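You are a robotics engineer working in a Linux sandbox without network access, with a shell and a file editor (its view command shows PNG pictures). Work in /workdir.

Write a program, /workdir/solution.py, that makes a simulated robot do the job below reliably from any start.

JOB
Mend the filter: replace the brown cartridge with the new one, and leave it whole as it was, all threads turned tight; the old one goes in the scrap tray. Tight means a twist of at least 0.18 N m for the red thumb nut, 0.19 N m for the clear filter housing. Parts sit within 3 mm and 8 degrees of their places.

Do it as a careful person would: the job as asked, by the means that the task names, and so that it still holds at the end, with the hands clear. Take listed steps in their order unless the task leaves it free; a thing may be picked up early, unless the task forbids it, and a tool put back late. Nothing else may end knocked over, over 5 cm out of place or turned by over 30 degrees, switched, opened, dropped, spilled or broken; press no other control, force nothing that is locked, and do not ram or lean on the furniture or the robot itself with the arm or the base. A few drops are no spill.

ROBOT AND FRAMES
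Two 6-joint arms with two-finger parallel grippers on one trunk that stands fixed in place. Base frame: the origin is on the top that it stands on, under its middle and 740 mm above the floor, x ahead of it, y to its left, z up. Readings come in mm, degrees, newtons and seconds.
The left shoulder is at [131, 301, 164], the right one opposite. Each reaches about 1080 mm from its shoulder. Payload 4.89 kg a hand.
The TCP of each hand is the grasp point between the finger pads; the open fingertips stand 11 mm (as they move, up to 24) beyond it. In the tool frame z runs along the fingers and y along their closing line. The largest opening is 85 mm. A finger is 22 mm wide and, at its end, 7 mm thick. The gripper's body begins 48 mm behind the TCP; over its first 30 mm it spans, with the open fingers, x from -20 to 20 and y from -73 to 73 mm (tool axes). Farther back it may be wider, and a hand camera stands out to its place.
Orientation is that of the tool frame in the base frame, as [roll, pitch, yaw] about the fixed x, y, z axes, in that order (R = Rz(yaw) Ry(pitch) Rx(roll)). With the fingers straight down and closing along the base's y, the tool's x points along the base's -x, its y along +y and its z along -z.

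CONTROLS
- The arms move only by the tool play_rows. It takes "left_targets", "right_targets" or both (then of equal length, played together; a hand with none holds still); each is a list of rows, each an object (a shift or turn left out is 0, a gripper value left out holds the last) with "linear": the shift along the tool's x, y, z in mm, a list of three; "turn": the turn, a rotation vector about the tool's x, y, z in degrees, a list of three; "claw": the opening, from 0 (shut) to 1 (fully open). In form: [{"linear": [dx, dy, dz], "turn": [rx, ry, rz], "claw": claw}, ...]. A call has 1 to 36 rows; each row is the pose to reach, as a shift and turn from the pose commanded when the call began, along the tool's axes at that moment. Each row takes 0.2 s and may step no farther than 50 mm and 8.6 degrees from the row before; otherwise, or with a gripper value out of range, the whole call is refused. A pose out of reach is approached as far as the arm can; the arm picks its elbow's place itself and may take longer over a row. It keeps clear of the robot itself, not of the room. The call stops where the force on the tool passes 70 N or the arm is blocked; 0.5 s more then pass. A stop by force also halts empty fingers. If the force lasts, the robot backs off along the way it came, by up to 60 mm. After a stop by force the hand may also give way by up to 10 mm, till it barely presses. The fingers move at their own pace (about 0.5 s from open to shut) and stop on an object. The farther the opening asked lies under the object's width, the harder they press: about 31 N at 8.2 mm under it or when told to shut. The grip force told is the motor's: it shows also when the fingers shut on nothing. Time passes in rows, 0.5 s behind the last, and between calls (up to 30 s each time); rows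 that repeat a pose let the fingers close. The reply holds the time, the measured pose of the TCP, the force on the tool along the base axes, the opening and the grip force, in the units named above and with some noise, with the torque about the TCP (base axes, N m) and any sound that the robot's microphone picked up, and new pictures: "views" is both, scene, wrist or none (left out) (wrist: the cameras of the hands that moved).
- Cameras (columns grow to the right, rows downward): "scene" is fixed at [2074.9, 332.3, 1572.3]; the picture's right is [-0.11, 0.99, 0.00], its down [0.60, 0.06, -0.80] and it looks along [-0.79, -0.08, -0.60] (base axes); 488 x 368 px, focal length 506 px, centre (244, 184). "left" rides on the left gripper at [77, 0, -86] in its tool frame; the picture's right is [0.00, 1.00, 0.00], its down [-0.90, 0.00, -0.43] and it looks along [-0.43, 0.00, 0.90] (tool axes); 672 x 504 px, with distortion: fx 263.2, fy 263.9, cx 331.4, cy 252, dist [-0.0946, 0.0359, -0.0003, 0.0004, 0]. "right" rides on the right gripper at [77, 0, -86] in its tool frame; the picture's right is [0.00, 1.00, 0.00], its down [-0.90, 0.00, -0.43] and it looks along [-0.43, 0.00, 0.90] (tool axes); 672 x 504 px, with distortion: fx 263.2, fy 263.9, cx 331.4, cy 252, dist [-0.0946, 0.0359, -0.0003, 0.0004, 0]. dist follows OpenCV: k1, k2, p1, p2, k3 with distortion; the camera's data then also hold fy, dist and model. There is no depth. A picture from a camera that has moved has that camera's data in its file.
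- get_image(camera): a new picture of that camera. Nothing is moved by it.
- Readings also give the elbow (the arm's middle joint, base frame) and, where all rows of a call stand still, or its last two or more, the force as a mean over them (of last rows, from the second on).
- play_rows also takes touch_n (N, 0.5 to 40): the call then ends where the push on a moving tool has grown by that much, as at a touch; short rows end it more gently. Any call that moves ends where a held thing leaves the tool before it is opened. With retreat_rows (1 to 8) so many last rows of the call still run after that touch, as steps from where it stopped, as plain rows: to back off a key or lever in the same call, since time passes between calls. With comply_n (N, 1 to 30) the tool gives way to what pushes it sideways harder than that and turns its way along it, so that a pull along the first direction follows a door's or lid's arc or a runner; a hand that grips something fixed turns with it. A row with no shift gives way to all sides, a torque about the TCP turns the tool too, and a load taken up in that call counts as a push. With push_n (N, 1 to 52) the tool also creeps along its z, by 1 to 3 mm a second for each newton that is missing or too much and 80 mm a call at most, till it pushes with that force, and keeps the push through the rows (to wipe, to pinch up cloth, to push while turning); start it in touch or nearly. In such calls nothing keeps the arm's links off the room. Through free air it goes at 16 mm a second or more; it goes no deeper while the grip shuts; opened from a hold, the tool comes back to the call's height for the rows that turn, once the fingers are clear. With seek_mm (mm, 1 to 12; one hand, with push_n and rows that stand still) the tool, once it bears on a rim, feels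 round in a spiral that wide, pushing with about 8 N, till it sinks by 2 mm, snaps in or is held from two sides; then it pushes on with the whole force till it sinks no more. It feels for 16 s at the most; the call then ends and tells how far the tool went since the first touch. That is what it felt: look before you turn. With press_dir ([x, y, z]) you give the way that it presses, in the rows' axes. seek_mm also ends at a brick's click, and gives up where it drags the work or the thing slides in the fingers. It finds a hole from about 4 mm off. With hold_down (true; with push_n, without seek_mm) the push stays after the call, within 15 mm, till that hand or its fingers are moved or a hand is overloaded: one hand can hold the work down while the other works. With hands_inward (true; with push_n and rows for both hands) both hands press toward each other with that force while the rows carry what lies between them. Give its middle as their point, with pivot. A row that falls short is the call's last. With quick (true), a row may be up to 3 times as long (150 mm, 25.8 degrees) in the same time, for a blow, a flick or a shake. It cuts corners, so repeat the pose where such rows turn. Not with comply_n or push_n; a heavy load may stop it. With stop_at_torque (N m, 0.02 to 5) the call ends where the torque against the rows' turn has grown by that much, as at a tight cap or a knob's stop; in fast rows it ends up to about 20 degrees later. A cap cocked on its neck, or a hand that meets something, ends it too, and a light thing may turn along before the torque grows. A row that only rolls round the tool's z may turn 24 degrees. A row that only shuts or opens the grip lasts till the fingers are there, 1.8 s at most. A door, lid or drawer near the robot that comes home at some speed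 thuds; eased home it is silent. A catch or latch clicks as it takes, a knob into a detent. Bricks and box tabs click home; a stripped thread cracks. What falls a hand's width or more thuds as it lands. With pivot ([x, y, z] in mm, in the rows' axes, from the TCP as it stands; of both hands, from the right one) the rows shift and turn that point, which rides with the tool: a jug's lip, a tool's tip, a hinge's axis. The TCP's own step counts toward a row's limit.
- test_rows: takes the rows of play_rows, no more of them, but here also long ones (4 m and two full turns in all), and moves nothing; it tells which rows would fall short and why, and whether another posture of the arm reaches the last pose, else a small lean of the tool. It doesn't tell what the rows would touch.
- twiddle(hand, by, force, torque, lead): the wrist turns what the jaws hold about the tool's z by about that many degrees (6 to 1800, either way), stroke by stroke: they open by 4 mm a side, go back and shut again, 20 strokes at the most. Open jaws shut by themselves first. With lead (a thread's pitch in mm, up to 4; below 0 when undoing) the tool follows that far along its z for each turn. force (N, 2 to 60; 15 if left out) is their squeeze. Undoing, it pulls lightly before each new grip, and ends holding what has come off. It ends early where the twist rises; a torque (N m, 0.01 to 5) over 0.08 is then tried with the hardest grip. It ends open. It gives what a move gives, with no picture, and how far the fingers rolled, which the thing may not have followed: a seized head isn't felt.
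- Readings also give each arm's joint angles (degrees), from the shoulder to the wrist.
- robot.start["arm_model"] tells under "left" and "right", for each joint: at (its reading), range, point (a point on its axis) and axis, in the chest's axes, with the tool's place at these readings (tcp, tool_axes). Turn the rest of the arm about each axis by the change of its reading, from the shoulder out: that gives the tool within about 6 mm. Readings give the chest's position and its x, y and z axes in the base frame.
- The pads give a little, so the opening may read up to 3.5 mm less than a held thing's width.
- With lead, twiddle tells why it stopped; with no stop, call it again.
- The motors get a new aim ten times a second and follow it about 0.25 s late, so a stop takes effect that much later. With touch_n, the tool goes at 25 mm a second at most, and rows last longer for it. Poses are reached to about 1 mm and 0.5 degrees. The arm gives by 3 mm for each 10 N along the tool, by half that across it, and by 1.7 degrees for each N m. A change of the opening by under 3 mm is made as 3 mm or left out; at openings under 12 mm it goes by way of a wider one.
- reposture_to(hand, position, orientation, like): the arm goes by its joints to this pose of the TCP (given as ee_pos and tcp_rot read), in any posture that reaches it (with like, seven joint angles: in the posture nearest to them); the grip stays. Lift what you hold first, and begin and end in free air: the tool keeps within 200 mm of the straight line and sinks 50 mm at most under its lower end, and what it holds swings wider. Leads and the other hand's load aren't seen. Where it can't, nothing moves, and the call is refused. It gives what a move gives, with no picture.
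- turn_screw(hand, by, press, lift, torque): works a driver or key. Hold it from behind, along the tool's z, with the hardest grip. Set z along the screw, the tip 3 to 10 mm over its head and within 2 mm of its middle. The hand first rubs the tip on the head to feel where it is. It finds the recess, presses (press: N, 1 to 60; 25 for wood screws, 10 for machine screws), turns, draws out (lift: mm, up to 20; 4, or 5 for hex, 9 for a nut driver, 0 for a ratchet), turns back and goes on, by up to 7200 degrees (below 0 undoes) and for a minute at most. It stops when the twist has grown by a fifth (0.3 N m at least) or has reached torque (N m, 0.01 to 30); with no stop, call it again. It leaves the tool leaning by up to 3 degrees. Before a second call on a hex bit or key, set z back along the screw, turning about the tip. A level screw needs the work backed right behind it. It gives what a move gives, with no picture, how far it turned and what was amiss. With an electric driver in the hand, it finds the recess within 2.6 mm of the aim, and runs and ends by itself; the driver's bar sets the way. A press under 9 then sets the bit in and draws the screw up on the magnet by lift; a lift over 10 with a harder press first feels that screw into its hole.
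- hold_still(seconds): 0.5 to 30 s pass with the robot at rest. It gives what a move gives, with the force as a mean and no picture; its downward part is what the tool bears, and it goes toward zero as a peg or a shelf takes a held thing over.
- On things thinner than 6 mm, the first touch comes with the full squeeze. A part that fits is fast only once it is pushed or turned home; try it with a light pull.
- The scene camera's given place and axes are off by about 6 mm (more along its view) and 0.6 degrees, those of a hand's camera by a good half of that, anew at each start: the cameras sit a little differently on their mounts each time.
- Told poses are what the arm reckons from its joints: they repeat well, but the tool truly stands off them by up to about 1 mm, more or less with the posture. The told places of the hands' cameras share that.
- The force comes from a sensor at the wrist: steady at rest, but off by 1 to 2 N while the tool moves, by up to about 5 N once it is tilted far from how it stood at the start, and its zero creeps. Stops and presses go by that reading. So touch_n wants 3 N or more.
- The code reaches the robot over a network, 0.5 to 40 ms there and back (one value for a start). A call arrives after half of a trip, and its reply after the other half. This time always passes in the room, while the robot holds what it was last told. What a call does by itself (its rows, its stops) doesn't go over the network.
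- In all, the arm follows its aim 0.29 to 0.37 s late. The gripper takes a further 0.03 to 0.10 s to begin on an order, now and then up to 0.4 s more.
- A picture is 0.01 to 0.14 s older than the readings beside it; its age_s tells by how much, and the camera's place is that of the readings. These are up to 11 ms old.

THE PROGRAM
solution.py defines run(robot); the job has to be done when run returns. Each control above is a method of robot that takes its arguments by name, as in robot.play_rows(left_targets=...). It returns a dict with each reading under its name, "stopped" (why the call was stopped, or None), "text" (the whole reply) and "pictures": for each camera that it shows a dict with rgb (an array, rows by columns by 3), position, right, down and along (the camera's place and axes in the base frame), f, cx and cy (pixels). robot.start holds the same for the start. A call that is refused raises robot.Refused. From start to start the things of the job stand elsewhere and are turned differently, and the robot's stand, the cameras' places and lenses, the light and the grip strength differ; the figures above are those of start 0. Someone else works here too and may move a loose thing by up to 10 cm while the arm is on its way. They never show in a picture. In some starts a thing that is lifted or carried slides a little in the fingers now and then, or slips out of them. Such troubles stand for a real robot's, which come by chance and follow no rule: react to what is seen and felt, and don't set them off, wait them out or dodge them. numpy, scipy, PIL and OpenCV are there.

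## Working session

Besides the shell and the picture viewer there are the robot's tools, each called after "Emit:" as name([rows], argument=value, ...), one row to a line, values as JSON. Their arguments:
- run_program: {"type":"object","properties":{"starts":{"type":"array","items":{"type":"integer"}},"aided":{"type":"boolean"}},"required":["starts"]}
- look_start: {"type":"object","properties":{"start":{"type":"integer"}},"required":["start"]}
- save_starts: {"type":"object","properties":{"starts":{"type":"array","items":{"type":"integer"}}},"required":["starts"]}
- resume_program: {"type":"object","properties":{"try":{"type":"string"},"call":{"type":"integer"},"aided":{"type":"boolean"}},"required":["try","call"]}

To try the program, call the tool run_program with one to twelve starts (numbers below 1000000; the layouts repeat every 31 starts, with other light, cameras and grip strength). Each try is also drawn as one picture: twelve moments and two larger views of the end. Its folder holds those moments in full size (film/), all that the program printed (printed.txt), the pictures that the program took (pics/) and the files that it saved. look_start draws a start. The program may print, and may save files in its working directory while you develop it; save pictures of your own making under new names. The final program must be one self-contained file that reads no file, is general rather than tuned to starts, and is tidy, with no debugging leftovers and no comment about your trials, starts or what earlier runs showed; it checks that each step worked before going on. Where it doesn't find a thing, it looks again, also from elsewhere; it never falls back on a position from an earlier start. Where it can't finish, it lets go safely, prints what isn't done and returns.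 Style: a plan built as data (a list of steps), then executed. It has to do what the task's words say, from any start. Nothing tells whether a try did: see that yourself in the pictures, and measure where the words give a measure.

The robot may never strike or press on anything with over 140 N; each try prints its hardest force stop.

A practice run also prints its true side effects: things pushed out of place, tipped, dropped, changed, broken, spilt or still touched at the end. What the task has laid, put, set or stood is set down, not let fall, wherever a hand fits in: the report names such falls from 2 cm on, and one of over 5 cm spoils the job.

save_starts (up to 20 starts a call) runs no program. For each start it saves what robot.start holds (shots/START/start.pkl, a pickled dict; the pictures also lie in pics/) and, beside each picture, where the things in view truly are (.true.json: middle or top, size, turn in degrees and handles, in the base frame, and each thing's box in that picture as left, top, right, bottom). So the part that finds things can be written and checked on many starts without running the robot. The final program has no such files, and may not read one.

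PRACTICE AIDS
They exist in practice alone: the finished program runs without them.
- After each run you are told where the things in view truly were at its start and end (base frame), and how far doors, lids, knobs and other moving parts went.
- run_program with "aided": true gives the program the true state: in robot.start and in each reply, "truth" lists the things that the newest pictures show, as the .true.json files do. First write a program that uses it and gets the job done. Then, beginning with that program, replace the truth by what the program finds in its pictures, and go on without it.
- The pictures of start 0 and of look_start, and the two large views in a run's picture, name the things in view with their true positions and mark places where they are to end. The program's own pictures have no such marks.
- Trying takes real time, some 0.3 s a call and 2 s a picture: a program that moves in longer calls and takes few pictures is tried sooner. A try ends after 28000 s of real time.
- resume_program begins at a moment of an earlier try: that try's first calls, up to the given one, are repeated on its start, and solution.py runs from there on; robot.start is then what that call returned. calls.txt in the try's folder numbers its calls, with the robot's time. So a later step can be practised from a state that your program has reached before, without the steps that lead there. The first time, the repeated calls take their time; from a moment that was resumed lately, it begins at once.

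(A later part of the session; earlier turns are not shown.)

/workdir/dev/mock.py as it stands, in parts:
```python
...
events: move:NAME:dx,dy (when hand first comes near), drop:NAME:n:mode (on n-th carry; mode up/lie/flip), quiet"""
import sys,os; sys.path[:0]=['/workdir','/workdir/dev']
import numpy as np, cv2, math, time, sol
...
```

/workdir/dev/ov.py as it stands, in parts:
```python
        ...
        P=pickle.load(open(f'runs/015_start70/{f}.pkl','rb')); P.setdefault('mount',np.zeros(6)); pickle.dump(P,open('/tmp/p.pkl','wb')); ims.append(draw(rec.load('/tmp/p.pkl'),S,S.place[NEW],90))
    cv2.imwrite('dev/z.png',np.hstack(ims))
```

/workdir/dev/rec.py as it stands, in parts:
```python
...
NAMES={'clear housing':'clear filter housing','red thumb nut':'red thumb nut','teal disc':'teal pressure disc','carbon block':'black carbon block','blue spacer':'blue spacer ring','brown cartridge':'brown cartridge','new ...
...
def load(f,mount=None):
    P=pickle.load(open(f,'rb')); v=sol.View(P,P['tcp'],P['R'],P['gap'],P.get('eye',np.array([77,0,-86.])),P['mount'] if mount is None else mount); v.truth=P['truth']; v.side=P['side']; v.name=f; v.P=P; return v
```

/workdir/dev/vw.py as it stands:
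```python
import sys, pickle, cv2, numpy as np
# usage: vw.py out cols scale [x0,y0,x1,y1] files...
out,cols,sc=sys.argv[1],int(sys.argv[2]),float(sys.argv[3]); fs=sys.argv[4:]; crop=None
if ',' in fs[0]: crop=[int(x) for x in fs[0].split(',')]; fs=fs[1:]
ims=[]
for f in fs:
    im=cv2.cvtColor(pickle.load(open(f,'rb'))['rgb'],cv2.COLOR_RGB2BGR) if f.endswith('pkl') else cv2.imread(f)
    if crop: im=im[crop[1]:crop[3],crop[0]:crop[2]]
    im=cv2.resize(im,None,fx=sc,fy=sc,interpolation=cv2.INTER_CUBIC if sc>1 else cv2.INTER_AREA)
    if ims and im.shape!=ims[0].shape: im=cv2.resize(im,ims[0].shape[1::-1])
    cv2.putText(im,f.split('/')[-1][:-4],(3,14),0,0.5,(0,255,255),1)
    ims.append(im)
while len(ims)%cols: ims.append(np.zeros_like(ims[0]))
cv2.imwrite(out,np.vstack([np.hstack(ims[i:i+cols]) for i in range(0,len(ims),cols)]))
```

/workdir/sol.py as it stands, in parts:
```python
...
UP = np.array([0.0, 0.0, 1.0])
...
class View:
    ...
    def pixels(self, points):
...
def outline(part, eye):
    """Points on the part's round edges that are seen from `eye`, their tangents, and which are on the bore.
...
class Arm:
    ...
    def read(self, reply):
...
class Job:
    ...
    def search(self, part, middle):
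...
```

Emit:
run_program(starts=[103,101,98,105,107,108,111,113,99,102], aided=true)

```text
start 103: the program ran to its end; ended at 1083 s after 508 calls; force stops 0; side effects: none; picture: runs/020_start103/film.png
truly, at the start (base frame, mm): new cartridge middle [96.0, -32.0, 20.0], turned 111.0 degrees; blue spacer ring middle [120.0, -120.0, 83.0], turned 45.0 degrees; black carbon block middle [120.0, -120.0, 108.0], turned 45.0 degrees; teal pressure disc middle [120.0, -120.0, 132.0], turned 45.0 degrees; red thumb nut middle [120.0, -120.0, 145.0], turned 45.0 degrees; clear filter housing middle [120.0, -120.0, 107.0], turned 45.0 degrees; brown cartridge middle [120.0, -120.0, 58.0], turned 45.0 degrees; filter scrap top [255.0, 63.0, 4.0], turned 70.0 degrees
truly, at the end (base frame, mm): new cartridge middle [120.0, -120.0, 58.0], turned 21.0 degrees; blue spacer ring middle [121.0, -121.0, 84.0], turned 27.0 degrees; black carbon block middle [361.0, -240.0, 19.0], turned -65.0 degrees; teal pressure disc middle [-20.0, -240.0, 6.0], turned -4.0 degrees; red thumb nut middle [280.0, -120.0, 7.0], turned -125.0 degrees; clear filter housing middle [240.0, -239.0, 81.0], turned -129.0 degrees; brown cartridge middle [256.0, 61.0, 24.0], turned 105.0 degrees; filter scrap top [255.0, 63.0, 4.0], turned 70.0 degrees; scrap tray middle [255.0, 63.0, 18.0], turned 70.0 degrees
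Trouble: the new cartridge is not where it was.
Trouble: the carbon block does not go onto the rod.
Trouble: the carbon block does not go onto the rod.
Trouble: the carbon block did not come to stand.
Trouble: the carbon block does not go onto the rod.
Trouble: the carbon block does not go onto the rod.
Trouble: the carbon block does not go onto the rod.
Stopped: it did not work in 6 attempts.
Not done: put the carbon block back; put the disc back; screw the nut on tight; screw the housing on tight; take the hand away.

start 101: the program ran to its end; ended at 927 s after 460 calls; force stops 0; side effects: none; picture: runs/020_start101/film.png
truly, at the start (base frame, mm): new cartridge middle [315.0, 107.0, 20.0], turned -12.0 degrees; blue spacer ring middle [230.0, 100.0, 83.0], turned -90.0 degrees; black carbon block middle [230.0, 100.0, 108.0], turned -90.0 degrees; teal pressure disc middle [230.0, 100.0, 132.0], turned -90.0 degrees; clear filter housing middle [230.0, 100.0, 107.0], turned -90.0 degrees; brown cartridge middle [230.0, 100.0, 58.0], turned -90.0 degrees; filter scrap top [130.0, -233.0, 4.0], turned -89.0 degrees; leaflet middle [523.0, 174.0, 133.0], turned -111.0 degrees
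truly, at the end (base frame, mm): new cartridge middle [231.0, 100.0, 58.0], turned 79.0 degrees; blue spacer ring middle [230.0, 99.0, 83.0], turned 129.0 degrees; black carbon block middle [230.0, 100.0, 108.0], turned -130.0 degrees; teal pressure disc middle [230.0, 100.0, 132.0], turned -170.0 degrees; clear filter housing middle [230.0, 100.0, 107.0], turned 97.0 degrees; brown cartridge middle [133.0, -236.0, 24.0], turned -150.0 degrees; filter scrap top [130.0, -233.0, 4.0], turned -89.0 degrees
Done: take the hand away

start 98: the program ran to its end; ended at 914 s after 464 calls; force stops 0; side effects: none; picture: runs/020_start98/film.png
truly, at the start (base frame, mm): new cartridge middle [92.0, -209.0, 20.0], turned 22.0 degrees; blue spacer ring middle [50.0, -120.0, 83.0], turned 45.0 degrees; black carbon block middle [50.0, -120.0, 108.0], turned 45.0 degrees; teal pressure disc middle [50.0, -120.0, 132.0], turned 45.0 degrees; red thumb nut middle [50.0, -120.0, 145.0], turned 45.0 degrees; clear filter housing middle [50.0, -120.0, 107.0], turned 45.0 degrees; brown cartridge middle [50.0, -120.0, 58.0], turned 45.0 degrees; filter scrap top [235.0, 127.0, 4.0], turned 70.0 degrees
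truly, at the end (base frame, mm): new cartridge middle [50.0, -120.0, 58.0], turned -18.0 degrees; blue spacer ring middle [50.0, -120.0, 83.0], turned 45.0 degrees; black carbon block middle [50.0, -120.0, 108.0], turned 66.0 degrees; teal pressure disc middle [49.0, -120.0, 132.0], turned -125.0 degrees; red thumb nut middle [50.0, -120.0, 145.0], turned -157.0 degrees; clear filter housing middle [50.0, -120.0, 107.0], turned -137.0 degrees; brown cartridge middle [235.0, 128.0, 24.0], turned 145.0 degrees; filter scrap top [235.0, 127.0, 4.0], turned 70.0 degrees
Done: take the hand away

start 105: the program ran to its end; ended at 1035 s after 531 calls; force stops 0; side effects: none; picture: runs/020_start105/film.png
truly, at the start (base frame, mm): new cartridge middle [53.0, -286.0, 20.0], turned -124.0 degrees; black carbon block middle [50.0, -120.0, 108.0], turned 45.0 degrees; teal pressure disc middle [50.0, -120.0, 132.0], turned 45.0 degrees; clear filter housing middle [50.0, -120.0, 107.0], turned 45.0 degrees; brown cartridge middle [50.0, -120.0, 58.0], turned 45.0 degrees; filter scrap top [166.0, 89.0, 4.0], turned 34.0 degrees
truly, at the end (base frame, mm): new cartridge middle [50.0, -120.0, 58.0], turned -54.0 degrees; black carbon block middle [50.0, -120.0, 108.0], turned 6.0 degrees; clear filter housing middle [50.0, -120.0, 107.0], turned -90.0 degrees; brown cartridge middle [168.0, 90.0, 24.0], turned -16.0 degrees; filter scrap top [166.0, 89.0, 4.0], turned 34.0 degrees
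Trouble: the carbon block does not go onto the rod.
Trouble: the carbon block does not sit in its place.
Done: take the hand away

start 107: the program ran to its end; ended at 894 s after 451 calls; force stops 0; side effects: none; picture: runs/020_start107/film.png
truly, at the start (base frame, mm): new cartridge middle [214.0, 158.0, 20.0], turned 81.0 degrees; blue spacer ring middle [191.0, 21.0, 83.0], turned 45.0 degrees; black carbon block middle [191.0, 21.0, 108.0], turned 45.0 degrees; teal pressure disc middle [191.0, 21.0, 132.0], turned 45.0 degrees; clear filter housing middle [191.0, 21.0, 107.0], turned 45.0 degrees; brown cartridge middle [191.0, 21.0, 58.0], turned 45.0 degrees; filter scrap top [381.0, 220.0, 4.0], turned 76.0 degrees; scrap tray middle [381.0, 220.0, 18.0], turned 76.0 degrees
truly, at the end (base frame, mm): new cartridge middle [191.0, 21.0, 58.0], turned -128.0 degrees; blue spacer ring middle [191.0, 22.0, 83.0], turned 145.0 degrees; black carbon block middle [191.0, 21.0, 108.0], turned 85.0 degrees; teal pressure disc middle [192.0, 22.0, 132.0], turned 24.0 degrees; clear filter housing middle [191.0, 21.0, 107.0], turned 51.0 degrees; brown cartridge middle [387.0, 221.0, 24.0], turned 105.0 degrees; filter scrap top [381.0, 220.0, 4.0], turned 76.0 degrees
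Done: take the hand away

start 108: the program ran to its end; ended at 1120 s after 574 calls; force stops 0; side effects: none; picture: runs/020_start108/film.png
truly, at the start (base frame, mm): new cartridge middle [110.0, 271.0, 20.0], turned 10.0 degrees; clear filter housing middle [130.0, 100.0, 107.0], turned -90.0 degrees; filter scrap top [163.0, -107.0, 4.0], turned -62.0 degrees
truly, at the end (base frame, mm): new cartridge middle [130.0, 101.0, 58.0], turned 151.0 degrees; blue spacer ring middle [129.0, 100.0, 83.0], turned 0.0 degrees; black carbon block middle [130.0, 100.0, 108.0], turned 92.0 degrees; teal pressure disc middle [130.0, 101.0, 132.0], turned -88.0 degrees; red thumb nut middle [130.0, 100.0, 145.0], turned 123.0 degrees; clear filter housing middle [79.0, 213.0, 33.0], turned 98.0 degrees; brown cartridge middle [165.0, -104.0, 24.0], turned -19.0 degrees; filter scrap top [163.0, -107.0, 4.0], turned -62.0 degrees
Trouble: the carbon block does not go onto the rod.
. t893 [ -9.2 200.8 237.6 280.    0. ] at [ -9.  200.6 238.2] gap 0.0 SLIP stopped in row 8 (right hand): the held thing left the 
Trouble: what the hand held slipped out of it.
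Trouble: the clear housing is not to be seen.
Trouble: the clear housing is not to be seen.
Trouble: the clear housing is not to be seen.
Trouble: the clear housing is not to be seen.
Trouble: the clear housing is not to be seen.
Not done: screw the housing on tight; take the hand away.

start 111: the program ran to its end; ended at 877 s after 452 calls; force stops 0; side effects: none; picture: runs/020_start111/film.png
truly, at the start (base frame, mm): new cartridge middle [295.0, -192.0, 20.0], turned -100.0 degrees; blue spacer ring middle [120.0, 0.0, 83.0], turned 90.0 degrees; black carbon block middle [120.0, 0.0, 108.0], turned 90.0 degrees; teal pressure disc middle [120.0, 0.0, 132.0], turned 90.0 degrees; red thumb nut middle [120.0, 0.0, 145.0], turned 90.0 degrees; clear filter housing middle [120.0, 0.0, 107.0], turned 90.0 degrees; brown cartridge middle [120.0, 0.0, 58.0], turned 90.0 degrees; filter scrap top [183.0, 258.0, 4.0], turned 89.0 degrees
truly, at the end (base frame, mm): new cartridge middle [121.0, 0.0, 58.0], turned -50.0 degrees; blue spacer ring middle [120.0, 0.0, 83.0], turned -87.0 degrees; black carbon block middle [120.0, 0.0, 108.0], turned 92.0 degrees; teal pressure disc middle [120.0, -1.0, 132.0], turned -50.0 degrees; red thumb nut middle [120.0, 0.0, 145.0], turned -129.0 degrees; clear filter housing middle [120.0, 0.0, 107.0], turned 96.0 degrees; brown cartridge middle [186.0, 254.0, 24.0], turned 92.0 degrees; filter scrap top [183.0, 258.0, 4.0], turned 89.0 degrees
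Done: take the hand away

start 113: the program ran to its end; ended at 931 s after 459 calls; force stops 0; side effects: none; picture: runs/020_start113/film.png
truly, at the start (base frame, mm): new cartridge middle [19.0, -266.0, 20.0], turned 160.0 degrees; blue spacer ring middle [50.0, -120.0, 83.0], turned 45.0 degrees; black carbon block middle [50.0, -120.0, 108.0], turned 45.0 degrees; teal pressure disc middle [50.0, -120.0, 132.0], turned 45.0 degrees; clear filter housing middle [50.0, -120.0, 107.0], turned 45.0 degrees; brown cartridge middle [50.0, -120.0, 58.0], turned 45.0 degrees
truly, at the end (base frame, mm): new cartridge middle [49.0, -120.0, 58.0], turned -120.0 degrees; blue spacer ring middle [50.0, -120.0, 83.0], turned -25.0 degrees; black carbon block middle [50.0, -120.0, 108.0], turned 94.0 degrees; teal pressure disc middle [50.0, -120.0, 132.0], turned 25.0 degrees; clear filter housing middle [50.0, -120.0, 107.0], turned -78.0 degrees; brown cartridge middle [125.0, 150.0, 24.0], turned 5.0 degrees; filter scrap top [125.0, 147.0, 4.0], turned 66.0 degrees
Done: take the hand away

start 99: the program ran to its end; ended at 1045 s after 516 calls; force stops 0; side effects: none; picture: runs/020_start99/film.png
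truly, at the start (base frame, mm): new cartridge middle [260.0, 219.0, 20.0], turned -27.0 degrees; blue spacer ring middle [180.0, 50.0, 83.0], turned -90.0 degrees; black carbon block middle [180.0, 50.0, 108.0], turned -90.0 degrees; teal pressure disc middle [180.0, 50.0, 132.0], turned -90.0 degrees; red thumb nut middle [180.0, 50.0, 145.0], turned -90.0 degrees; clear filter housing middle [180.0, 50.0, 107.0], turned -90.0 degrees; brown cartridge middle [180.0, 50.0, 58.0], turned -90.0 degrees; filter scrap top [178.0, -180.0, 4.0], turned -122.0 degrees; leaflet middle [487.0, 346.0, 133.0], turned -77.0 degrees
truly, at the end (base frame, mm): new cartridge middle [181.0, 51.0, 58.0], turned 53.0 degrees; blue spacer ring middle [180.0, 51.0, 83.0], turned -51.0 degrees; black carbon block middle [180.0, 50.0, 108.0], turned -51.0 degrees; teal pressure disc middle [180.0, 50.0, 132.0], turned -89.0 degrees; red thumb nut middle [180.0, 50.0, 145.0], turned -59.0 degrees; clear filter housing middle [180.0, 50.0, 107.0], turned 105.0 degrees; brown cartridge middle [179.0, -180.0, 24.0], turned 150.0 degrees; filter scrap top [178.0, -180.0, 4.0], turned -122.0 degrees
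. t153 [180.2  49.8 338.  280.    0. ] at [179.9  50.2 237.5] gap 0.0 SLIP stopped in row 4 (right hand): the held thing left the 
Trouble: what the hand held slipped out of it.
Trouble: the carbon block does not sit in its place.
Trouble: the carbon block does not go onto the rod.
Done: take the hand away

start 102: the program ran to its end; ended at 871 s after 450 calls; force stops 0; side effects: none; picture: runs/020_start102/film.png
truly, at the start (base frame, mm): new cartridge middle [212.0, -94.0, 20.0], turned -22.0 degrees; blue spacer ring middle [226.0, 57.0, 83.0], turned 45.0 degrees; black carbon block middle [226.0, 57.0, 108.0], turned 45.0 degrees; teal pressure disc middle [226.0, 57.0, 132.0], turned 45.0 degrees; clear filter housing middle [226.0, 57.0, 107.0], turned 45.0 degrees; brown cartridge middle [226.0, 57.0, 58.0], turned 45.0 degrees; filter scrap top [409.0, 239.0, 4.0], turned 22.0 degrees; scrap tray middle [409.0, 239.0, 18.0], turned 22.0 degrees
truly, at the end (base frame, mm): new cartridge middle [226.0, 56.0, 58.0], turned 147.0 degrees; blue spacer ring middle [226.0, 57.0, 83.0], turned 5.0 degrees; black carbon block middle [226.0, 57.0, 108.0], turned -134.0 degrees; teal pressure disc middle [227.0, 57.0, 132.0], turned -75.0 degrees; clear filter housing middle [226.0, 57.0, 107.0], turned 54.0 degrees; brown cartridge middle [410.0, 239.0, 24.0], turned 55.0 degrees; filter scrap top [409.0, 239.0, 4.0], turned 22.0 degrees
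Done: take the hand away
```

```bash
cd /workdir && grep -A32 "Done: put the spacer back" runs/020_start103/log.txt | tail -24 | cut -c1-200; echo; grep -h "rough.*block" runs/020_*/log.txt | cut -c5-140 | head -60
```

```text
        . t671 [119.8 120.4 206.  120.    0. ] at [119.6 120.7 205.9] f [ 0.1  0.4 -1.1] tz -0.01 gap 47.5 sq 27 
        . t674 [ 120.6 -120.   206.   100.     0. ] at [ 121.5 -119.8  206.3] f [ 0.1  0.6 -0.5] tz 0.00 gap 47.5 sq 27 
        . t674 [ 120.6 -120.   206.   100.     0. ] at [ 121.3 -119.8  206.1] f [ 0.1  0.7 -0.6] tz 0.00 gap 47.5 sq 27 
    over [ 120.6 -120.    89. ] tilt 0.0 yaw 100 room 42 of 55
    rough v49 block shift [ 0.  -1.3 -2.6] agree 0.55 foot [ 121.4 -120.9  167.5] TRUE (array([ 121., -120.,  170.]), 0)
        . t677 [ 120.6 -118.7  196.6  100.1    0. ] at [ 120.8 -118.9  196.7] f [-0.1  0.1 -0.6] tz 0.02 gap 47.5 sq 27 
        . t681 [ 120.6 -118.7  120.6  100.1    0. ] at [ 120.4 -119.5  125.2] f [-0.2  0.4  0.3] tz 0.02 gap 47.5 sq 26 touch=6 STOP stopped in row 18 (left hand): the force on the tool changed by as 
    rough v50 block shift [-1.4  8.5  9.8] agree 0.38 foot [ 119.  -112.6   96.4] TRUE (array([ 120., -120.,   89.]), 0)
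    lower [ 120.6 -120.    89. ] 69.00 6 -> 7.39 
        . t690 [ 120.4 -119.5  125.2  100.2   -0.5] at [ 121.5 -120.2  125.1] f [0.1 0.3 7.4] tz -0.01 gap 47.5 sq 26 push_=8 seek_=3 press=[0.008726535498373936, 0.0017452619091421345, 0.999960400035
        . t691 [ 121.5 -120.4  125.1  100.1    0. ] at [ 121.5 -120.2  125.1] f [-0.8  0.7  0.1] tz -0.01 gap 47.5 sq 27 
        . t692 [ 121.5 -120.4  110.8  100.1    0. ] at [ 121.4 -120.5  125.1] f [-0.3  0.4  0.3] tz -0.01 gap 47.5 sq 27 touch=6 STOP stopped in row 3 (left hand): the force on the tool changed by as 
    rough v51 block shift [-0.2  0.2  1.2] agree 0.36 foot [ 119.8 -113.1   97.6] TRUE (array([ 121., -120.,   89.]), 0)
    lower [ 120.1 -113.2   89. ] 150.00 6 -> 8.59 
        . t700 [ 121.4 -120.5  125.1  100.1    0.1] at [ 119.9 -119.7  124.9] f [-0.9  1.5  6.7] tz -0.02 gap 47.5 sq 27 push_=8 seek_=3 press=[-0.001745328365898309, -1.2240642527361345e-16, 0.999998
        . t700 [ 120.  -119.7  124.9   99.6    0. ] at [ 119.9 -119.7  124.9] f [ 0.9  0.  -0.3] tz -0.02 gap 47.5 sq 26 
        . t702 [ 120.  -119.7  109.5   99.6    0. ] at [ 119.9 -119.7  124.9] f [0.4 0.  0.2] tz -0.01 gap 47.5 sq 27 touch=6 STOP stopped in row 3 (left hand): the force on the tool changed by as muc
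    rough v52 block shift [ 0.6  0.4 -0. ] agree 0.40 foot [ 119.1 -112.    97.3] TRUE (array([ 119., -120.,   89.]), 0)
    lower [ 118.5 -112.3   89. ] 150.00 6 -> 8.34 
        . t710 [ 119.9 -119.7  124.9   99.6   -0.2] at [ 121.2 -119.3  125.1] f [ 1.1 -0.   6.7] tz 0.00 gap 47.5 sq 26 push_=8 seek_=3 press=[0.003490651415223732, -1.22514845490862e-16, 0.9999939076
        . t711 [ 121.1 -119.4  125.1   99.1    0. ] at [ 121.3 -119.3  125.1] f [-0.6 -0.4 -0.1] tz 0.01 gap 47.5 sq 26 
        . t712 [ 121.1 -119.4  109.5   99.1    0. ] at [ 121.1 -119.4  125. ] f [0.  0.  0.3] tz 0.00 gap 47.5 sq 26 touch=6 STOP stopped in row 3 (left hand): the force on the tool changed by as much
    rough v53 block shift [-0.6 -0.3 -0.1] agree 0.40 foot [ 119.7 -112.    97.3] TRUE (array([ 121., -120.,   89.]), 0)
    lower [ 120.3 -111.6   89. ] 150.00 6 -> 8.33 

rough v30 block shift [ 0.2  0.  -0.4] agree 0.57 foot [ 271.2 -119.6   70. ] TRUE (array([ 271., -119.,   70.]), 0)
rough v44 block shift [-0.3  0.6  0.2] agree 0.62 foot [229.9 100.2 170.3] TRUE (array([230., 100., 170.]), 0)
rough v45 block shift [-0.6 -0.   0.4] agree 0.71 foot [229.5 100.   89.4] TRUE (array([230., 100.,  89.]), 0)
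rough v30 block shift [ 0.1  0.  -0.5] agree 0.59 foot [  86.  -123.3   68.7] TRUE (array([  86., -124.,   69.]), 0)
rough v43 block shift [ 0.  -0.1 -0.5] agree 0.61 foot [226.4  56.8 169. ] TRUE (array([227.,  56., 169.]), 0)
rough v44 block shift [-0.5 -0.4  0.2] agree 0.64 foot [225.7  56.7  89.2] TRUE (array([226.,  57.,  89.]), 0)
rough v30 block shift [ 1.4 -0.  -3.4] agree 0.54 foot [122.3 119.5  67. ] TRUE (array([121., 120.,  70.]), 0)
rough v31 block shift [-2.  -0.1  4.3] agree 0.53 foot [118.8 120.1   1.2] TRUE (array([119., 120.,   0.]), 0)
rough v49 block shift [ 0.  -1.3 -2.6] agree 0.55 foot [ 121.4 -120.9  167.5] TRUE (array([ 121., -120.,  170.]), 0)
rough v50 block shift [-1.4  8.5  9.8] agree 0.38 foot [ 119.  -112.6   96.4] TRUE (array([ 120., -120.,   89.]), 0)
rough v51 block shift [-0.2  0.2  1.2] agree 0.36 foot [ 119.8 -113.1   97.6] TRUE (array([ 121., -120.,   89.]), 0)
rough v52 block shift [ 0.6  0.4 -0. ] agree 0.40 foot [ 119.1 -112.    97.3] TRUE (array([ 119., -120.,   89.]), 0)
rough v53 block shift [-0.6 -0.3 -0.1] agree 0.40 foot [ 119.7 -112.    97.3] TRUE (array([ 121., -120.,   89.]), 0)
rough v54 block shift [  4.6  -7.5 -10.7] agree 0.55 foot [125.1 112.3  60.9] TRUE (array([124., 113.,  64.]), 0)
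rough v55 block shift [-0.8  3.   4.4] agree 0.37 foot [119.9 123.3   1.6] TRUE (array([120., 121.,   0.]), 0)
rough v58 block shift [-0.3 -0.7 -2.6] agree 0.55 foot [ 120.2 -120.9  166.8] TRUE (array([ 120., -120.,  169.]), 0)
rough v59 block shift [ 4.5  7.7 10. ] agree 0.42 foot [ 124.7 -113.2   96.8] TRUE (array([ 120., -120.,   89.]), 0)
rough v60 block shift [-0.5  0.1 -0. ] agree 0.40 foot [ 125.  -113.5   97. ] TRUE (array([ 121., -120.,   89.]), 0)
rough v61 block shift [0.5 0.1 1.5] agree 0.39 foot [ 124.1 -113.1   98. ] TRUE (array([ 119., -120.,   89.]), 0)
rough v62 block shift [-0.4  0.  -1.7] agree 0.40 foot [ 124.5 -114.    96.5] TRUE (array([ 120., -121.,   89.]), 0)
rough v63 block shift [-1.4 -8.7 -9.8] agree 0.55 foot [ 359.4 -188.8   60.3] TRUE (array([ 359., -188.,   63.]), 0)
rough v64 block shift [1.6 6.2 7.3] agree 0.42 foot [ 362.4 -173.8    5.1] TRUE (array([ 361., -179.,    0.]), 0)
rough v65 block shift [ 0.7 -6.3 -7.5] agree 0.54 foot [361.  -66.1  62.7] TRUE (array([360., -65.,  65.]), 1)
rough v66 block shift [0.1 0.4 0.3] agree 0.47 foot [360.2 -59.4  -2.2] TRUE (array([360., -59.,   0.]), 0)
rough v69 block shift [ 0.5  0.6 -1.9] agree 0.53 foot [ 121.  -119.4  167.8] TRUE (array([ 120., -120.,  170.]), 0)
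rough v70 block shift [-4.6 -5.9  9.1] agree 0.40 foot [ 116.  -125.8   95.7] TRUE (array([ 120., -121.,   89.]), 0)
rough v71 block shift [-0.1 -0.1  0.1] agree 0.42 foot [ 116.2 -124.8   95.9] TRUE (array([ 120., -119.,   89.]), 0)
rough v72 block shift [-2.6 -1.8  2.1] agree 0.38 foot [ 115.7 -125.7   97.2] TRUE (array([ 121., -120.,   89.]), 0)
rough v73 block shift [ 0.8 -0.3  0.1] agree 0.42 foot [ 115.1 -125.9   97.3] TRUE (array([ 119., -120.,   89.]), 0)
rough v74 block shift [  2.6   7.9 -10.4] agree 0.53 foot [ 383.1 -112.2   59.2] TRUE (array([ 382., -113.,   61.]), 0)
rough v77 block shift [ 0.2  0.1 -2.5] agree 0.53 foot [ 121.  -120.3  167.8] TRUE (array([ 120., -121.,  170.]), 0)
rough v78 block shift [-5.5 -6.5 11.1] agree 0.41 foot [ 115.5 -126.3   97.7] TRUE (array([ 120., -121.,   89.]), 0)
rough v79 block shift [ 0.2  0.1 -1.3] agree 0.42 foot [ 115.7 -125.1   96.5] TRUE (array([ 120., -119.,   89.]), 0)
rough v80 block shift [-0.3  0.3  1.2] agree 0.41 foot [ 115.7 -126.2   97.8] TRUE (array([ 120., -121.,   89.]), 0)
rough v81 block shift [ 0.6 -0.1 -1.4] agree 0.43 foot [ 115.9 -125.1   96.1] TRUE (array([ 120., -120.,   89.]), 0)
rough v82 block shift [ 6.2  2.6 -6.1] agree 0.50 foot [ 66.7 142.7  64.3] TRUE (array([ 67., 143.,  64.]), 0)
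rough v85 block shift [-0.  -0.2 -2.9] agree 0.55 foot [ 120.4 -120.   167.6] TRUE (array([ 120., -119.,  170.]), 0)
rough v86 block shift [-1.2  7.4  8.8] agree 0.40 foot [ 119.4 -113.    95.2] TRUE (array([ 120., -119.,   89.]), 0)
rough v87 block shift [-0.4  0.2 -0.3] agree 0.40 foot [ 119.8 -113.8   94.8] TRUE (array([ 121., -121.,   89.]), 0)
rough v88 block shift [0.5 0.3 1.3] agree 0.43 foot [ 119.3 -112.8   96.4] TRUE (array([ 120., -120.,   89.]), 0)
rough v89 block shift [-0.3  0.1  0.2] agree 0.39 foot [ 120.  -113.6   96.3] TRUE (array([ 121., -121.,   89.]), 0)
rough v90 block shift [ -6.6  -5.3 -10.2] agree 0.54 foot [ 354.3 -245.4   60.3] TRUE (array([ 355., -245.,   63.]), 0)
rough v91 block shift [5.  3.8 7.2] agree 0.47 foot [ 365.7 -236.8    4.7] TRUE (array([ 361., -240.,    0.]), 0)
rough v30 block shift [ 0.1  0.2 -0.9] agree 0.58 foot [ -90.6 -199.8   68.8] TRUE (array([ -90., -200.,   69.]), 0)
rough v47 block shift [ 0.1 -1.7  2.9] agree 0.47 foot [  49.5 -121.8  172.8] TRUE (array([  50., -121.,  170.]), 0)
rough v48 block shift [ 1.5 -6.8  4.4] agree 0.47 foot [  50.4 -126.9   96.1] TRUE (array([  49., -119.,   89.]), 0)
rough v49 block shift [-0.2  0.8  0.3] agree 0.47 foot [  50.9 -127.4   96.7] TRUE (array([  50., -120.,   89.]), 1)
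rough v50 block shift [-0.   0.2 -0. ] agree 0.43 foot [  49.6 -127.5   96. ] TRUE (array([  49., -120.,   89.]), 0)
rough v51 block shift [-0.  -0.2  0.2] agree 0.47 foot [  51.1 -127.3   96.4] TRUE (array([  50., -120.,   89.]), 0)
rough v52 block shift [-7.   2.8 -7.6] agree 0.58 foot [ -97.9 -197.9   62.4] TRUE (array([ -97., -198.,   63.]), 0)
rough v55 block shift [ 0.2  0.5 -0.4] agree 0.53 foot [  49.2 -119.1  169.4] TRUE (array([  49., -119.,  170.]), 0)
rough v56 block shift [-2.8 -5.2  5. ] agree 0.48 foot [  46.3 -125.5   94. ] TRUE (array([  50., -120.,   89.]), 0)
rough v57 block shift [-0.6 -1.6  5.5] agree 0.84 foot [  48.6 -121.9   94.5] TRUE (array([  50., -120.,   89.]), 0)
rough v58 block shift [-0.3 -0.4 -0.9] agree 0.57 foot [  49.1 -121.1  168.8] TRUE (array([  49., -121.,  169.]), 0)
rough v59 block shift [1.2 1.3 0.7] agree 0.70 foot [  50.4 -118.9   89.7] TRUE (array([  50., -120.,   89.]), 0)
rough v30 block shift [ 0.  -0.2 -0.7] agree 0.64 foot [371.   21.1  68.4] TRUE (array([371.,  22.,  69.]), 0)
rough v43 block shift [-0.   0.   0.1] agree 0.62 foot [190.9  21.3 169.8] TRUE (array([191.,  21., 170.]), 0)
rough v44 block shift [-0.9 -0.2  0.4] agree 0.64 foot [190.2  20.9  89.4] TRUE (array([191.,  21.,  89.]), 0)
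rough v30 block shift [ 1.3  0.8 -1.9] agree 0.55 foot [231.3 221.   67.5] TRUE (array([230., 220.,  70.]), 1)
rough v31 block shift [-0.  -0.1 -0. ] agree 0.57 foot [230.3 220.3  -2.2] TRUE (array([229., 220.,   0.]), 0)
```

```bash
cd /workdir && grep -A22 "Done: screw the nut" runs/020_start108/log.txt | cut -c1-220; grep -B3 -A12 SLIP runs/020_start99/log.txt | cut -c1-220
```

```text
Done: screw the nut on tight
        . t884 [ -9.1 201.2 238.  280.    0. ] at [ -9.9 200.3 237.9] f [ 0.4  1.1 -1.2] tz -0.02 gap 57.9 sq 0 
    over [ -9.1 201.2   0. ] tilt 0.0 yaw 280 room 35 of 35
    spy v61 housing True [ -9.2 200.8   0. ] TRUE (array([-10. , 201. ,   0.5]), 0)
        . t885 [ -9.2 200.8 220.  280.    0. ] at [ -9.8 200.8 219.5] f [ 0.   1.2 -0.4] tz 0.01 gap 57.9 sq 0 
        . t888 [ -9.2 200.8 168.  280.    0. ] at [ -9.  201.1 168.3] f [-0.2  1.5 -0.3] tz 0.00 gap 57.9 sq 0 touch=6 
        . t890 [ -9.2 200.8 168.  280.    0. ] at [ -9.1 201.1 168.4] f [-0.2  1.1 -0. ] tz -0.01 gap 39.6 sq 43 
        . t893 [ -9.2 200.8 237.6 280.    0. ] at [ -9.  200.6 238.2] gap 0.0 SLIP stopped in row 8 (right hand): the held thing left the tool; the commanded pose is now the measured one
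Trouble: what the hand held slipped out of it.
        . t894 [ -9.  200.6 238.2 280.1  -0.2] at [ -9.  200.6 238.1] f [-0.1  1.6 -1.3] tz 0.00 gap 57.6 sq 0 
        . t895 [ -9.  200.6 238.2 280.1  -0.2] at [ -9.  200.6 238.1] f [ 0.   1.6 -1.3] tz 0.00 gap 57.6 sq 0 touch=15 
        . t898 [ -9.1 201.2 260.  352.1  15. ] at [ -8.9 201.2 259.7] f [ 0.2  1.8 -2.1] tz -0.08 gap 85.2 sq 0 
    spy v62 housing False [ -9.1 201.2   0. ] TRUE (array([ 79. , 213. , -47.5]), 90)
        . t904 [-21.9 125.  260.  249.9  15. ] at [-21.7 125.1 260. ] f [-0.1  2.3  0. ] tz 0.05 gap 85.2 sq 0 
        . t908 [ -9.1 201.2 260.  136.1  15. ] at [ -9.3 200.7 259.8] f [ 0.1  0.3 -0.2] tz 0.04 gap 85.2 sq 0 
        . t908 [ -9.1 201.2 260.  136.1  15. ] at [ -9.3 200.7 259.9] f [ 0.2  0.9 -0.2] tz 0.05 gap 85.2 sq 0 
    spy v63 housing False [ -9.1 201.2   0. ] TRUE (array([ 79. , 213. , -47.5]), 90)
        . t911 [-85.6 242.8 320.  136.2  15.1] at [-86.1 243.2 319.5] f [-0.1  1.6 -0.5] tz 0.07 gap 85.2 sq 0 
        . t913 [-124.5  312.   320.   136.2   15. ] at [-124.7  312.2  319.6] f [-0.1  1.   0.2] tz 0.05 gap 85.2 sq 0 
        . t914 [-124.5  312.   320.   136.2   15. ] at [-124.5  312.2  319.7] f [ 0.1  1.1 -0.3] tz 0.06 gap 85.2 sq 0 
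    spy v64 housing False [ -9.1 201.2   0. ] TRUE (array([ 79. , 213. , -47.5]), 90)
        . t920 [-150.2  125.7  320.   298.2   15. ] at [-149.8  126.5  320.1] f [-0.2  2.1 -0.4] tz -0.03 gap 85.2 sq 0 
    spy v65 housing False [ -9.1 201.2   0. ] TRUE (array([ 79. , 213. , -47.5]), 90)
        . t149 [180.2  49.8 202.  280.    0. ] at [180.   50.  201.6] f [-0.2  0.2 -0.4] tz 0.02 gap 39.6 sq 40 
        . t150 [180.2  49.8 205.  280.    0. ] at [180.1  50.2 204.5] f [-0.2 -0.1 -1.6] tz 0.00 gap 39.6 sq 40 
        . t152 [180.2  49.8 213.  280.    0. ] at [180.2  50.1 213. ] f [-0.3  0.1 -2. ] tz -0.02 gap 39.6 sq 39 touch=6 
        . t153 [180.2  49.8 338.  280.    0. ] at [179.9  50.2 237.5] gap 0.0 SLIP stopped in row 4 (right hand): the held thing left the tool; the commanded pose is now the measured one
Trouble: what the hand held slipped out of it.
        . t154 [179.9  50.2 237.5 279.9  -0.1] at [180.   50.2 237.6] f [-0.3  0.  -0.8] tz -0.01 gap 57.5 sq 0 
        . t159 [179.9  50.2 337.9 279.9  -0.1] at [179.9  49.9 337.8] f [-0.4  0.  -0.4] tz 0.00 gap 57.5 sq 0 touch=15 
        . t161 [179.3  50.4 260.  279.9  15. ] at [179.6  50.3 260. ] f [ 0.   0.5 -0.2] tz 0.03 gap 85.1 sq 0 
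    rough v20 housing shift [0.  0.4 2.4] agree 0.96 foot [180.2  50.2  31.4] TRUE (array([180. ,  50. ,  32.5]), 0)
    rise_on_rod v20 housing -> 6.30 
        . t169 [180.2  49.8 235.  100.    0. ] at [180.1  50.2 235.6] f [ 0.  -0.1 -0.2] tz 0.01 gap 57.3 sq 0 
        . t170 [180.2  49.8 235.2 100.    0. ] at [179.9  49.3 235.1] f [ 0.  -0.1 -0.6] tz 0.02 gap 57.3 sq 0 
        . t173 [180.2  49.8 200.  100.    0. ] at [180.5  49.6 200.1] f [-0.4 -0.1 -0.1] tz 0.03 gap 57.3 sq 0 touch=6 
        . t174 [180.2  49.8 200.  100.    0. ] at [180.4  49.5 200.1] f [-0.4 -0.2  0.1] tz 0.02 gap 57.3 sq 0 
        . t175 [180.2  49.8 200.  100.    0. ] at [180.1  49.5 200.3] f [-0.8 -0.2  0.6] tz 0.02 gap 38.9 sq 41 
        . t179 [180.2  49.8 202.  280.    0. ] at [180.1  50.  201.6] f [-0.8  0.6 -0.3] tz -0.65 gap 38.0 sq 40 
```

```bash
cd /workdir && cat > dev/ovp.py <<'E'
"""overlay true outline of a part on pictures: ovp.py PART cols file..."""
import sys; sys.path[:0]=['/workdir','/workdir/dev']
import rec, sol
from sol import *
P=getattr(sol,sys.argv[1]); ims=[]
for f in sys.argv[3:]:
    v=rec.load(f); t=[t for t in v.truth if t['name']==rec.NAMES[P.name]][0]; foot=np.subtract(t['centre'],[0,0,P.height/2]); c=v.pixels(foot+P.face*.7*UP).astype(int); k=2
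    im=cv2.resize(cv2.cvtColor(v.rgb,cv2.COLOR_RGB2BGR)[max(c[1]-100,0):c[1]+100,c[0]-100:c[0]+100],None,fx=k,fy=k,interpolation=cv2.INTER_CUBIC); im=cv2.resize(im,(400,400)); im=(255*(im/255.)**.7).astype(np.uint8)
    for p in v.pixels(foot+outline(P,v.eye-foot)[0][::3]): cv2.circle(im,tuple(((p-c+100+.5)*k-.5).round().astype(int)),1,(0,255,0),-1)
    cv2.putText(im,f[-17:-4],(3,14),0,0.5,(0,255,255),1); ims.append(im)
n=int(sys.argv[2]); ims+=[ims[0]*0]*(-len(ims)%n)
cv2.imwrite('dev/z.png',np.vstack([np.hstack(ims[i:i+n]) for i in range(0,len(ims),n)]))
E
python3 dev/ovp.py CARBON 4 runs/020_start103/v0{30,49,50}.pkl runs/020_start105/v0{47,48,57}.pkl runs/020_start101/v0{44,45}.pkl; python3 dev/vw.py dev/y.png 3 0.8 runs/020_start108/v06{1,2,3,4,5,6}.pkl
```

```text
(no output)
```

View /workdir/dev/z.png

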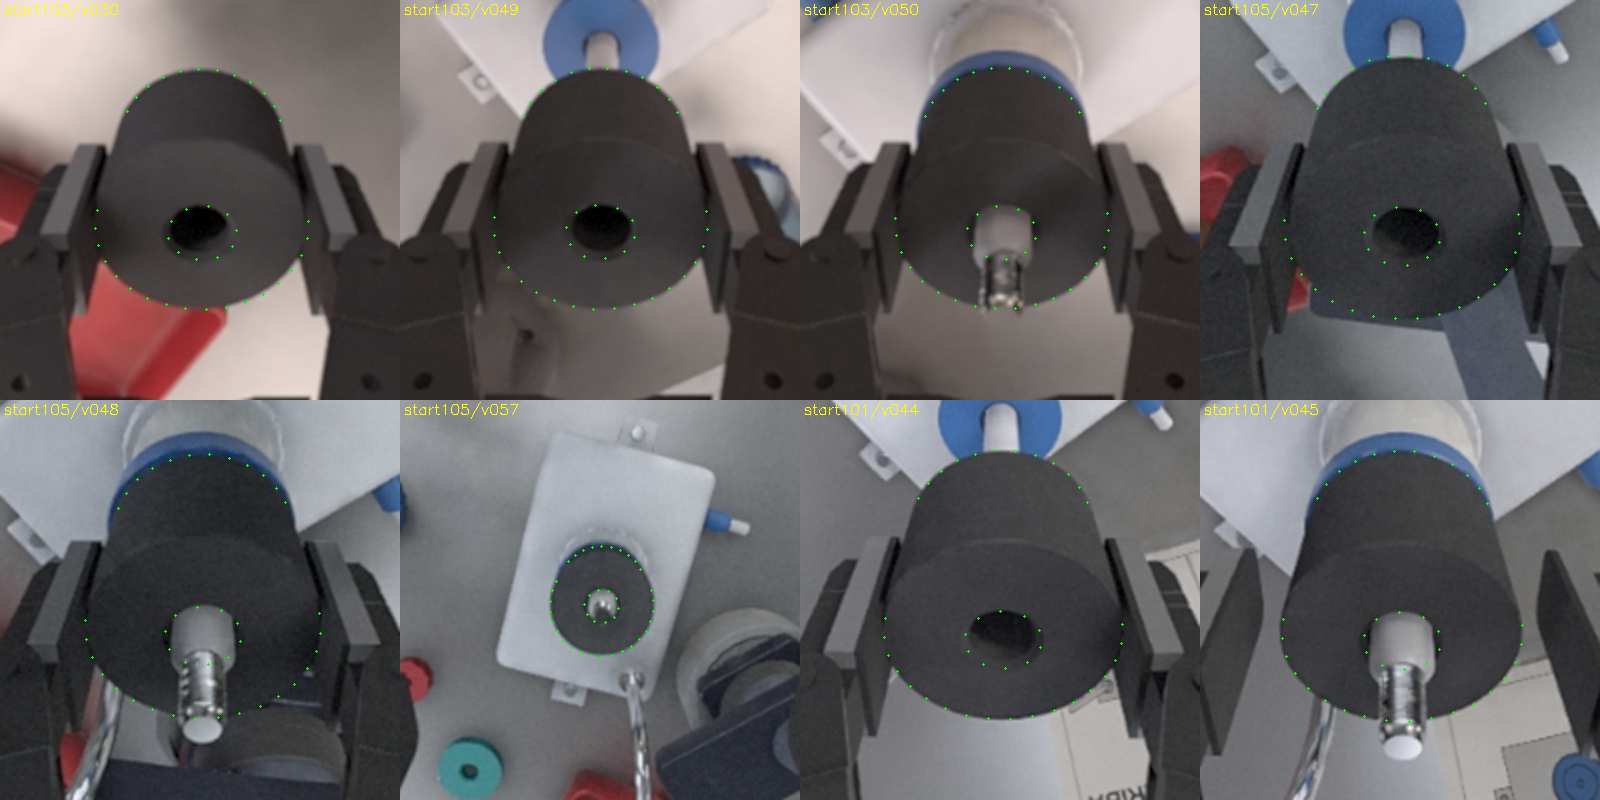

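View /workdir/dev/y.png

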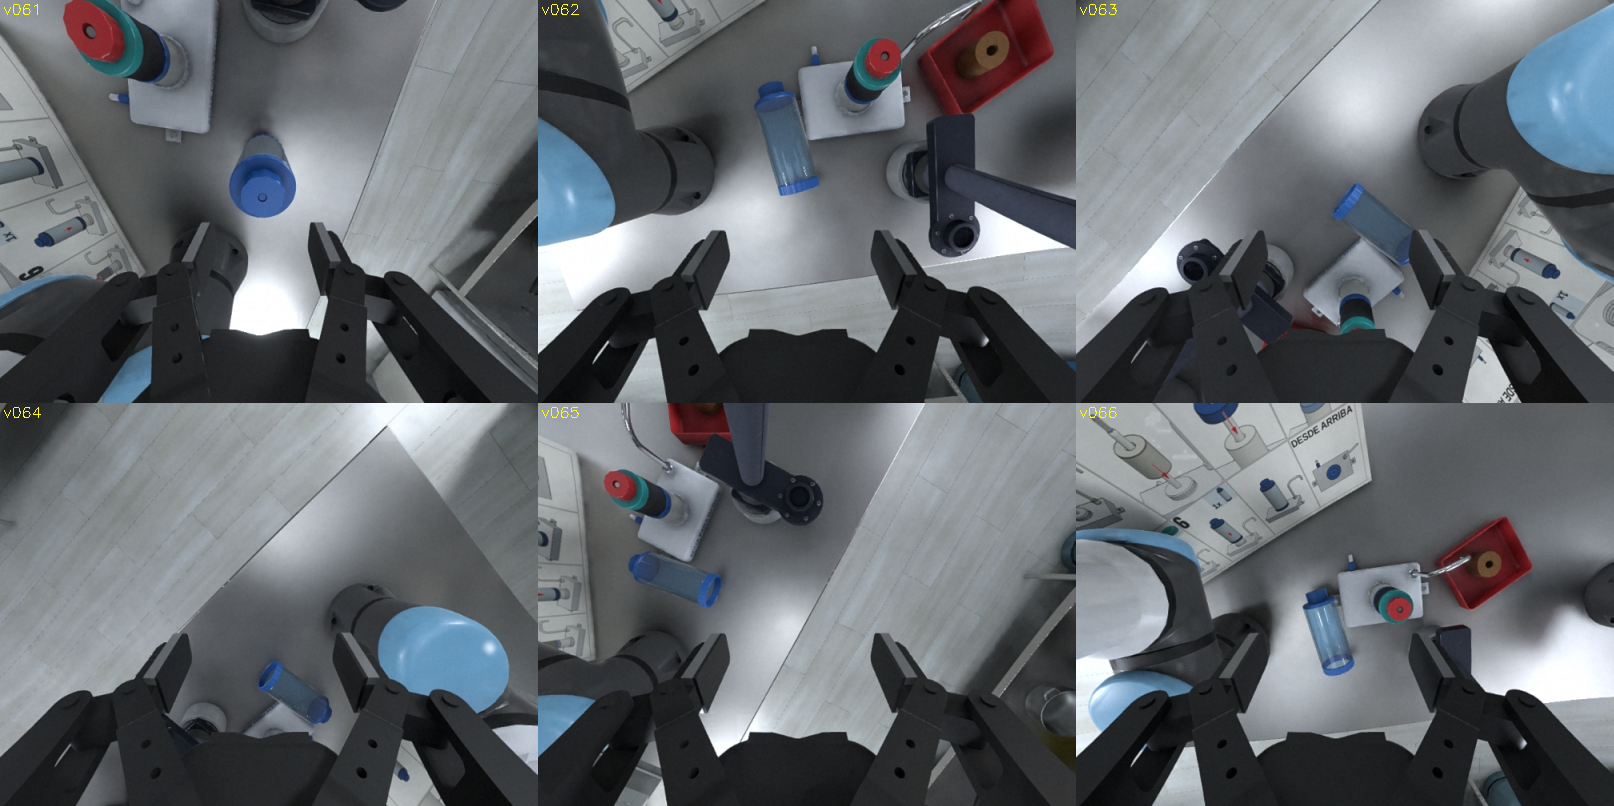

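```bash
cd /workdir && grep -A19 SLIP runs/020_start99/log.txt | tail -7 | cut -c1-200; grep -h "SOUND" runs/020_*/log.txt | cut -c1-160 | head; echo; python3 - <<'E'
import glob,re,numpy as np
for f in sorted(glob.glob('runs/020_*/log.txt')):
    L=open(f).read().split('Done: ')
    lo=[l.split('->')[1].strip() for l in open(f) if l.startswith('    lower') and '->' in l]
    print(f[9:17],'lower',' '.join(x[:4] for x in lo[:14]))
    print('     rise',' '.join(l.split('->')[1].split()[0] for l in open(f) if 'rise_on_rod' in l),'| seeks',open(f).read().count('seek_'))
    for i,b in enumerate(L):
        if i+1<len(L) and L[i+1].startswith('screw the'):
            ls=b.splitlines(); k=max(j for j,l in enumerate(ls) if 'stop_=' in l); print('     ',L[i+1][10:13],len([l for l in ls if 'stop_=' in l]),'strokes tz',' '.join(re.search(r'tz (\S+)',l)[1] for l in ls[k:] if ' tz ' in l))
E
```

```text
        . t181 [180.2  49.8 205.  280.    0. ] at [179.8  50.  204.3] f [-0.1  0.3 -2.5] tz 0.00 gap 38.0 sq 40 
        . t183 [180.2  49.8 213.  280.    0. ] at [180.5  50.  212.6] f [-0.2  0.2 -1.7] tz 0.00 gap 38.0 sq 40 touch=6 
        . t188 [180.2  49.8 338.4 280.    0. ] at [180.9  50.2 338.3] f [-0.1  0.4 -1.7] tz 0.00 gap 38.0 sq 40 touch=15 
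    spot (distance,distance,distance,distance) housing () -> [340.2 -10.2   0. ] 
        . t192 [340.2 -10.2 338.4 260.    0. ] at [340.6 -10.1 337.6] f [-0.3  0.  -1.4] tz 0.00 gap 38.0 sq 40 
        . t193 [340.2 -10.2 238.  260.    0. ] at [341.  -10.3 238.2] f [-0.5  0.  -1.5] tz 0.02 gap 38.0 sq 40 
    over [340.2 -10.2   0. ] tilt 0.0 yaw 260 room 64 of 64

start101 lower -0.7 -0.2 0.01 -0.0 0.22 0.90 -0.5 0.26 -0.1 0.34 0.44 0.09
     rise 0.25 0.38 0.44 0.55 -0.17 -0.36 | seeks 0
      nut 12 strokes tz -0.10 -0.01 0.00 -0.08 0.09 0.10 0.12 0.21 0.26 0.29 0.00 -0.02
      hou 4 strokes tz -0.13 -0.01 0.00 0.01 0.15 0.17 0.23 0.25 0.31 0.01 -0.01
start102 lower 0.24 -0.7 -0.0 -0.1 0.33 0.67 0.89 -0.4 -0.4 0.11 -0.0 0.22
     rise 1.00 -0.23 0.16 0.43 0.37 -0.31 | seeks 0
      nut 12 strokes tz -0.11 -0.01 -0.01 0.01 0.08 0.09 0.15 0.25 0.04 -0.11 0.24 0.23 0.43 -0.01 -0.02
      hou 4 strokes tz -0.14 -0.02 -0.01 -0.02 0.15 0.18 0.20 0.25 0.29 -0.02 -0.02
start103 lower 0.73 -0.3 -0.0 1.25 0.10 0.52 0.42 0.62 0.47 7.39 8.59 8.34 8.33 1.61
     rise 1.33 0.34 | seeks 15
start105 lower 0.40 -0.4 -0.6 -0.4 -0.5 0.30 0.85 -3.0 0.17 7.09 7.68 6.97 7.38 -0.3
     rise -1.13 0.06 None 5.50 0.71 0.41 0.36 -0.29 | seeks 3
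      nut 13 strokes tz -0.06 0.04 0.02 0.00 0.04 0.13 0.19 0.25 0.36 0.03 0.01
      hou 4 strokes tz -0.17 0.04 0.03 0.05 0.24 0.25 0.30 0.24 0.19 0.33 0.02 0.01
start107 lower 0.01 -0.0 -0.8 -0.4 0.25 0.84 0.64 0.37 0.21 0.61 0.21 -0.2
     rise -0.29 0.29 0.36 0.21 -0.07 -0.71 | seeks 0
      nut 12 strokes tz -0.09 -0.02 -0.01 -0.07 0.07 0.00 0.06 0.18 0.22 0.30 -0.01 -0.03
      hou 4 strokes tz -0.17 0.02 -0.01 0.00 0.21 0.25 0.26 0.33 0.01 -0.03
start108 lower 0.16 -0.2 -0.2 -2.2 -0.4 -0.5 -0.0 0.20 4.78 5.59 6.65 5.76 -1.7 -0.1
     rise -1.36 0.30 0.98 -0.14 0.12 | seeks 3
      nut 12 strokes tz -0.11 -0.01 0.00 0.06 0.16 0.19 0.08 0.22 0.15 0.50 -0.01 0.00
start111 lower -0.2 -0.8 -0.6 -0.7 -0.6 0.24 0.06 -0.5 -0.7 -0.5 -0.2 -0.6
     rise -0.62 -0.39 0.33 -0.29 -0.46 -0.79 | seeks 0
      nut 12 strokes tz -0.07 0.02 0.01 -0.01 -0.04 0.00 0.06 0.12 0.12 0.32 0.01 0.01
      hou 4 strokes tz -0.13 0.02 0.02 0.01 0.19 0.21 0.27 0.28 0.28 0.34 0.02 0.01
start113 lower -1.2 -0.7 -0.6 -0.4 -0.8 -0.2 -0.0 -0.0 -0.1 -0.2 -0.2 -0.5
     rise -1.38 -0.04 0.12 -0.12 -0.53 -1.14 | seeks 0
      nut 12 strokes tz -0.13 -0.02 -0.02 -0.07 0.06 0.06 0.15 0.24 0.30 -0.03 -0.02
      hou 4 strokes tz -0.16 -0.02 0.00 0.00 0.16 0.20 0.24 0.28 0.32 0.00 -0.03
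start98/ lower -0.0 -0.5 0.16 -0.5 0.34 -0.1 -0.5 0.37 -0.3 -0.0 0.23 0.46
     rise -0.17 0.06 0.60 0.41 0.31 -0.49 | seeks 0
      nut 12 strokes tz -0.09 0.01 0.02 0.01 0.14 0.18 0.21 0.19 0.38 0.00 -0.01
      hou 4 strokes tz -0.13 0.01 0.00 0.03 0.19 0.22 0.27 0.30 0.34 0.02 0.00
start99/ lower 0.24 -0.6 -0.5 -0.9 -0.6 -0.7 -1.3 -0.2 -0.7 5.29 5.48 6.31 5.45 -0.8
     rise 6.30 -1.18 -0.26 None 4.59 0.28 -0.04 -0.14 -0.79 | seeks 3
      nut 12 strokes tz -0.08 0.03 0.03 0.07 0.12 0.21 0.17 0.25 0.26 0.42 0.02 0.02
      hou 4 strokes tz -0.12 0.04 0.03 0.05 0.22 0.25 0.30 0.32 0.00 0.01
```

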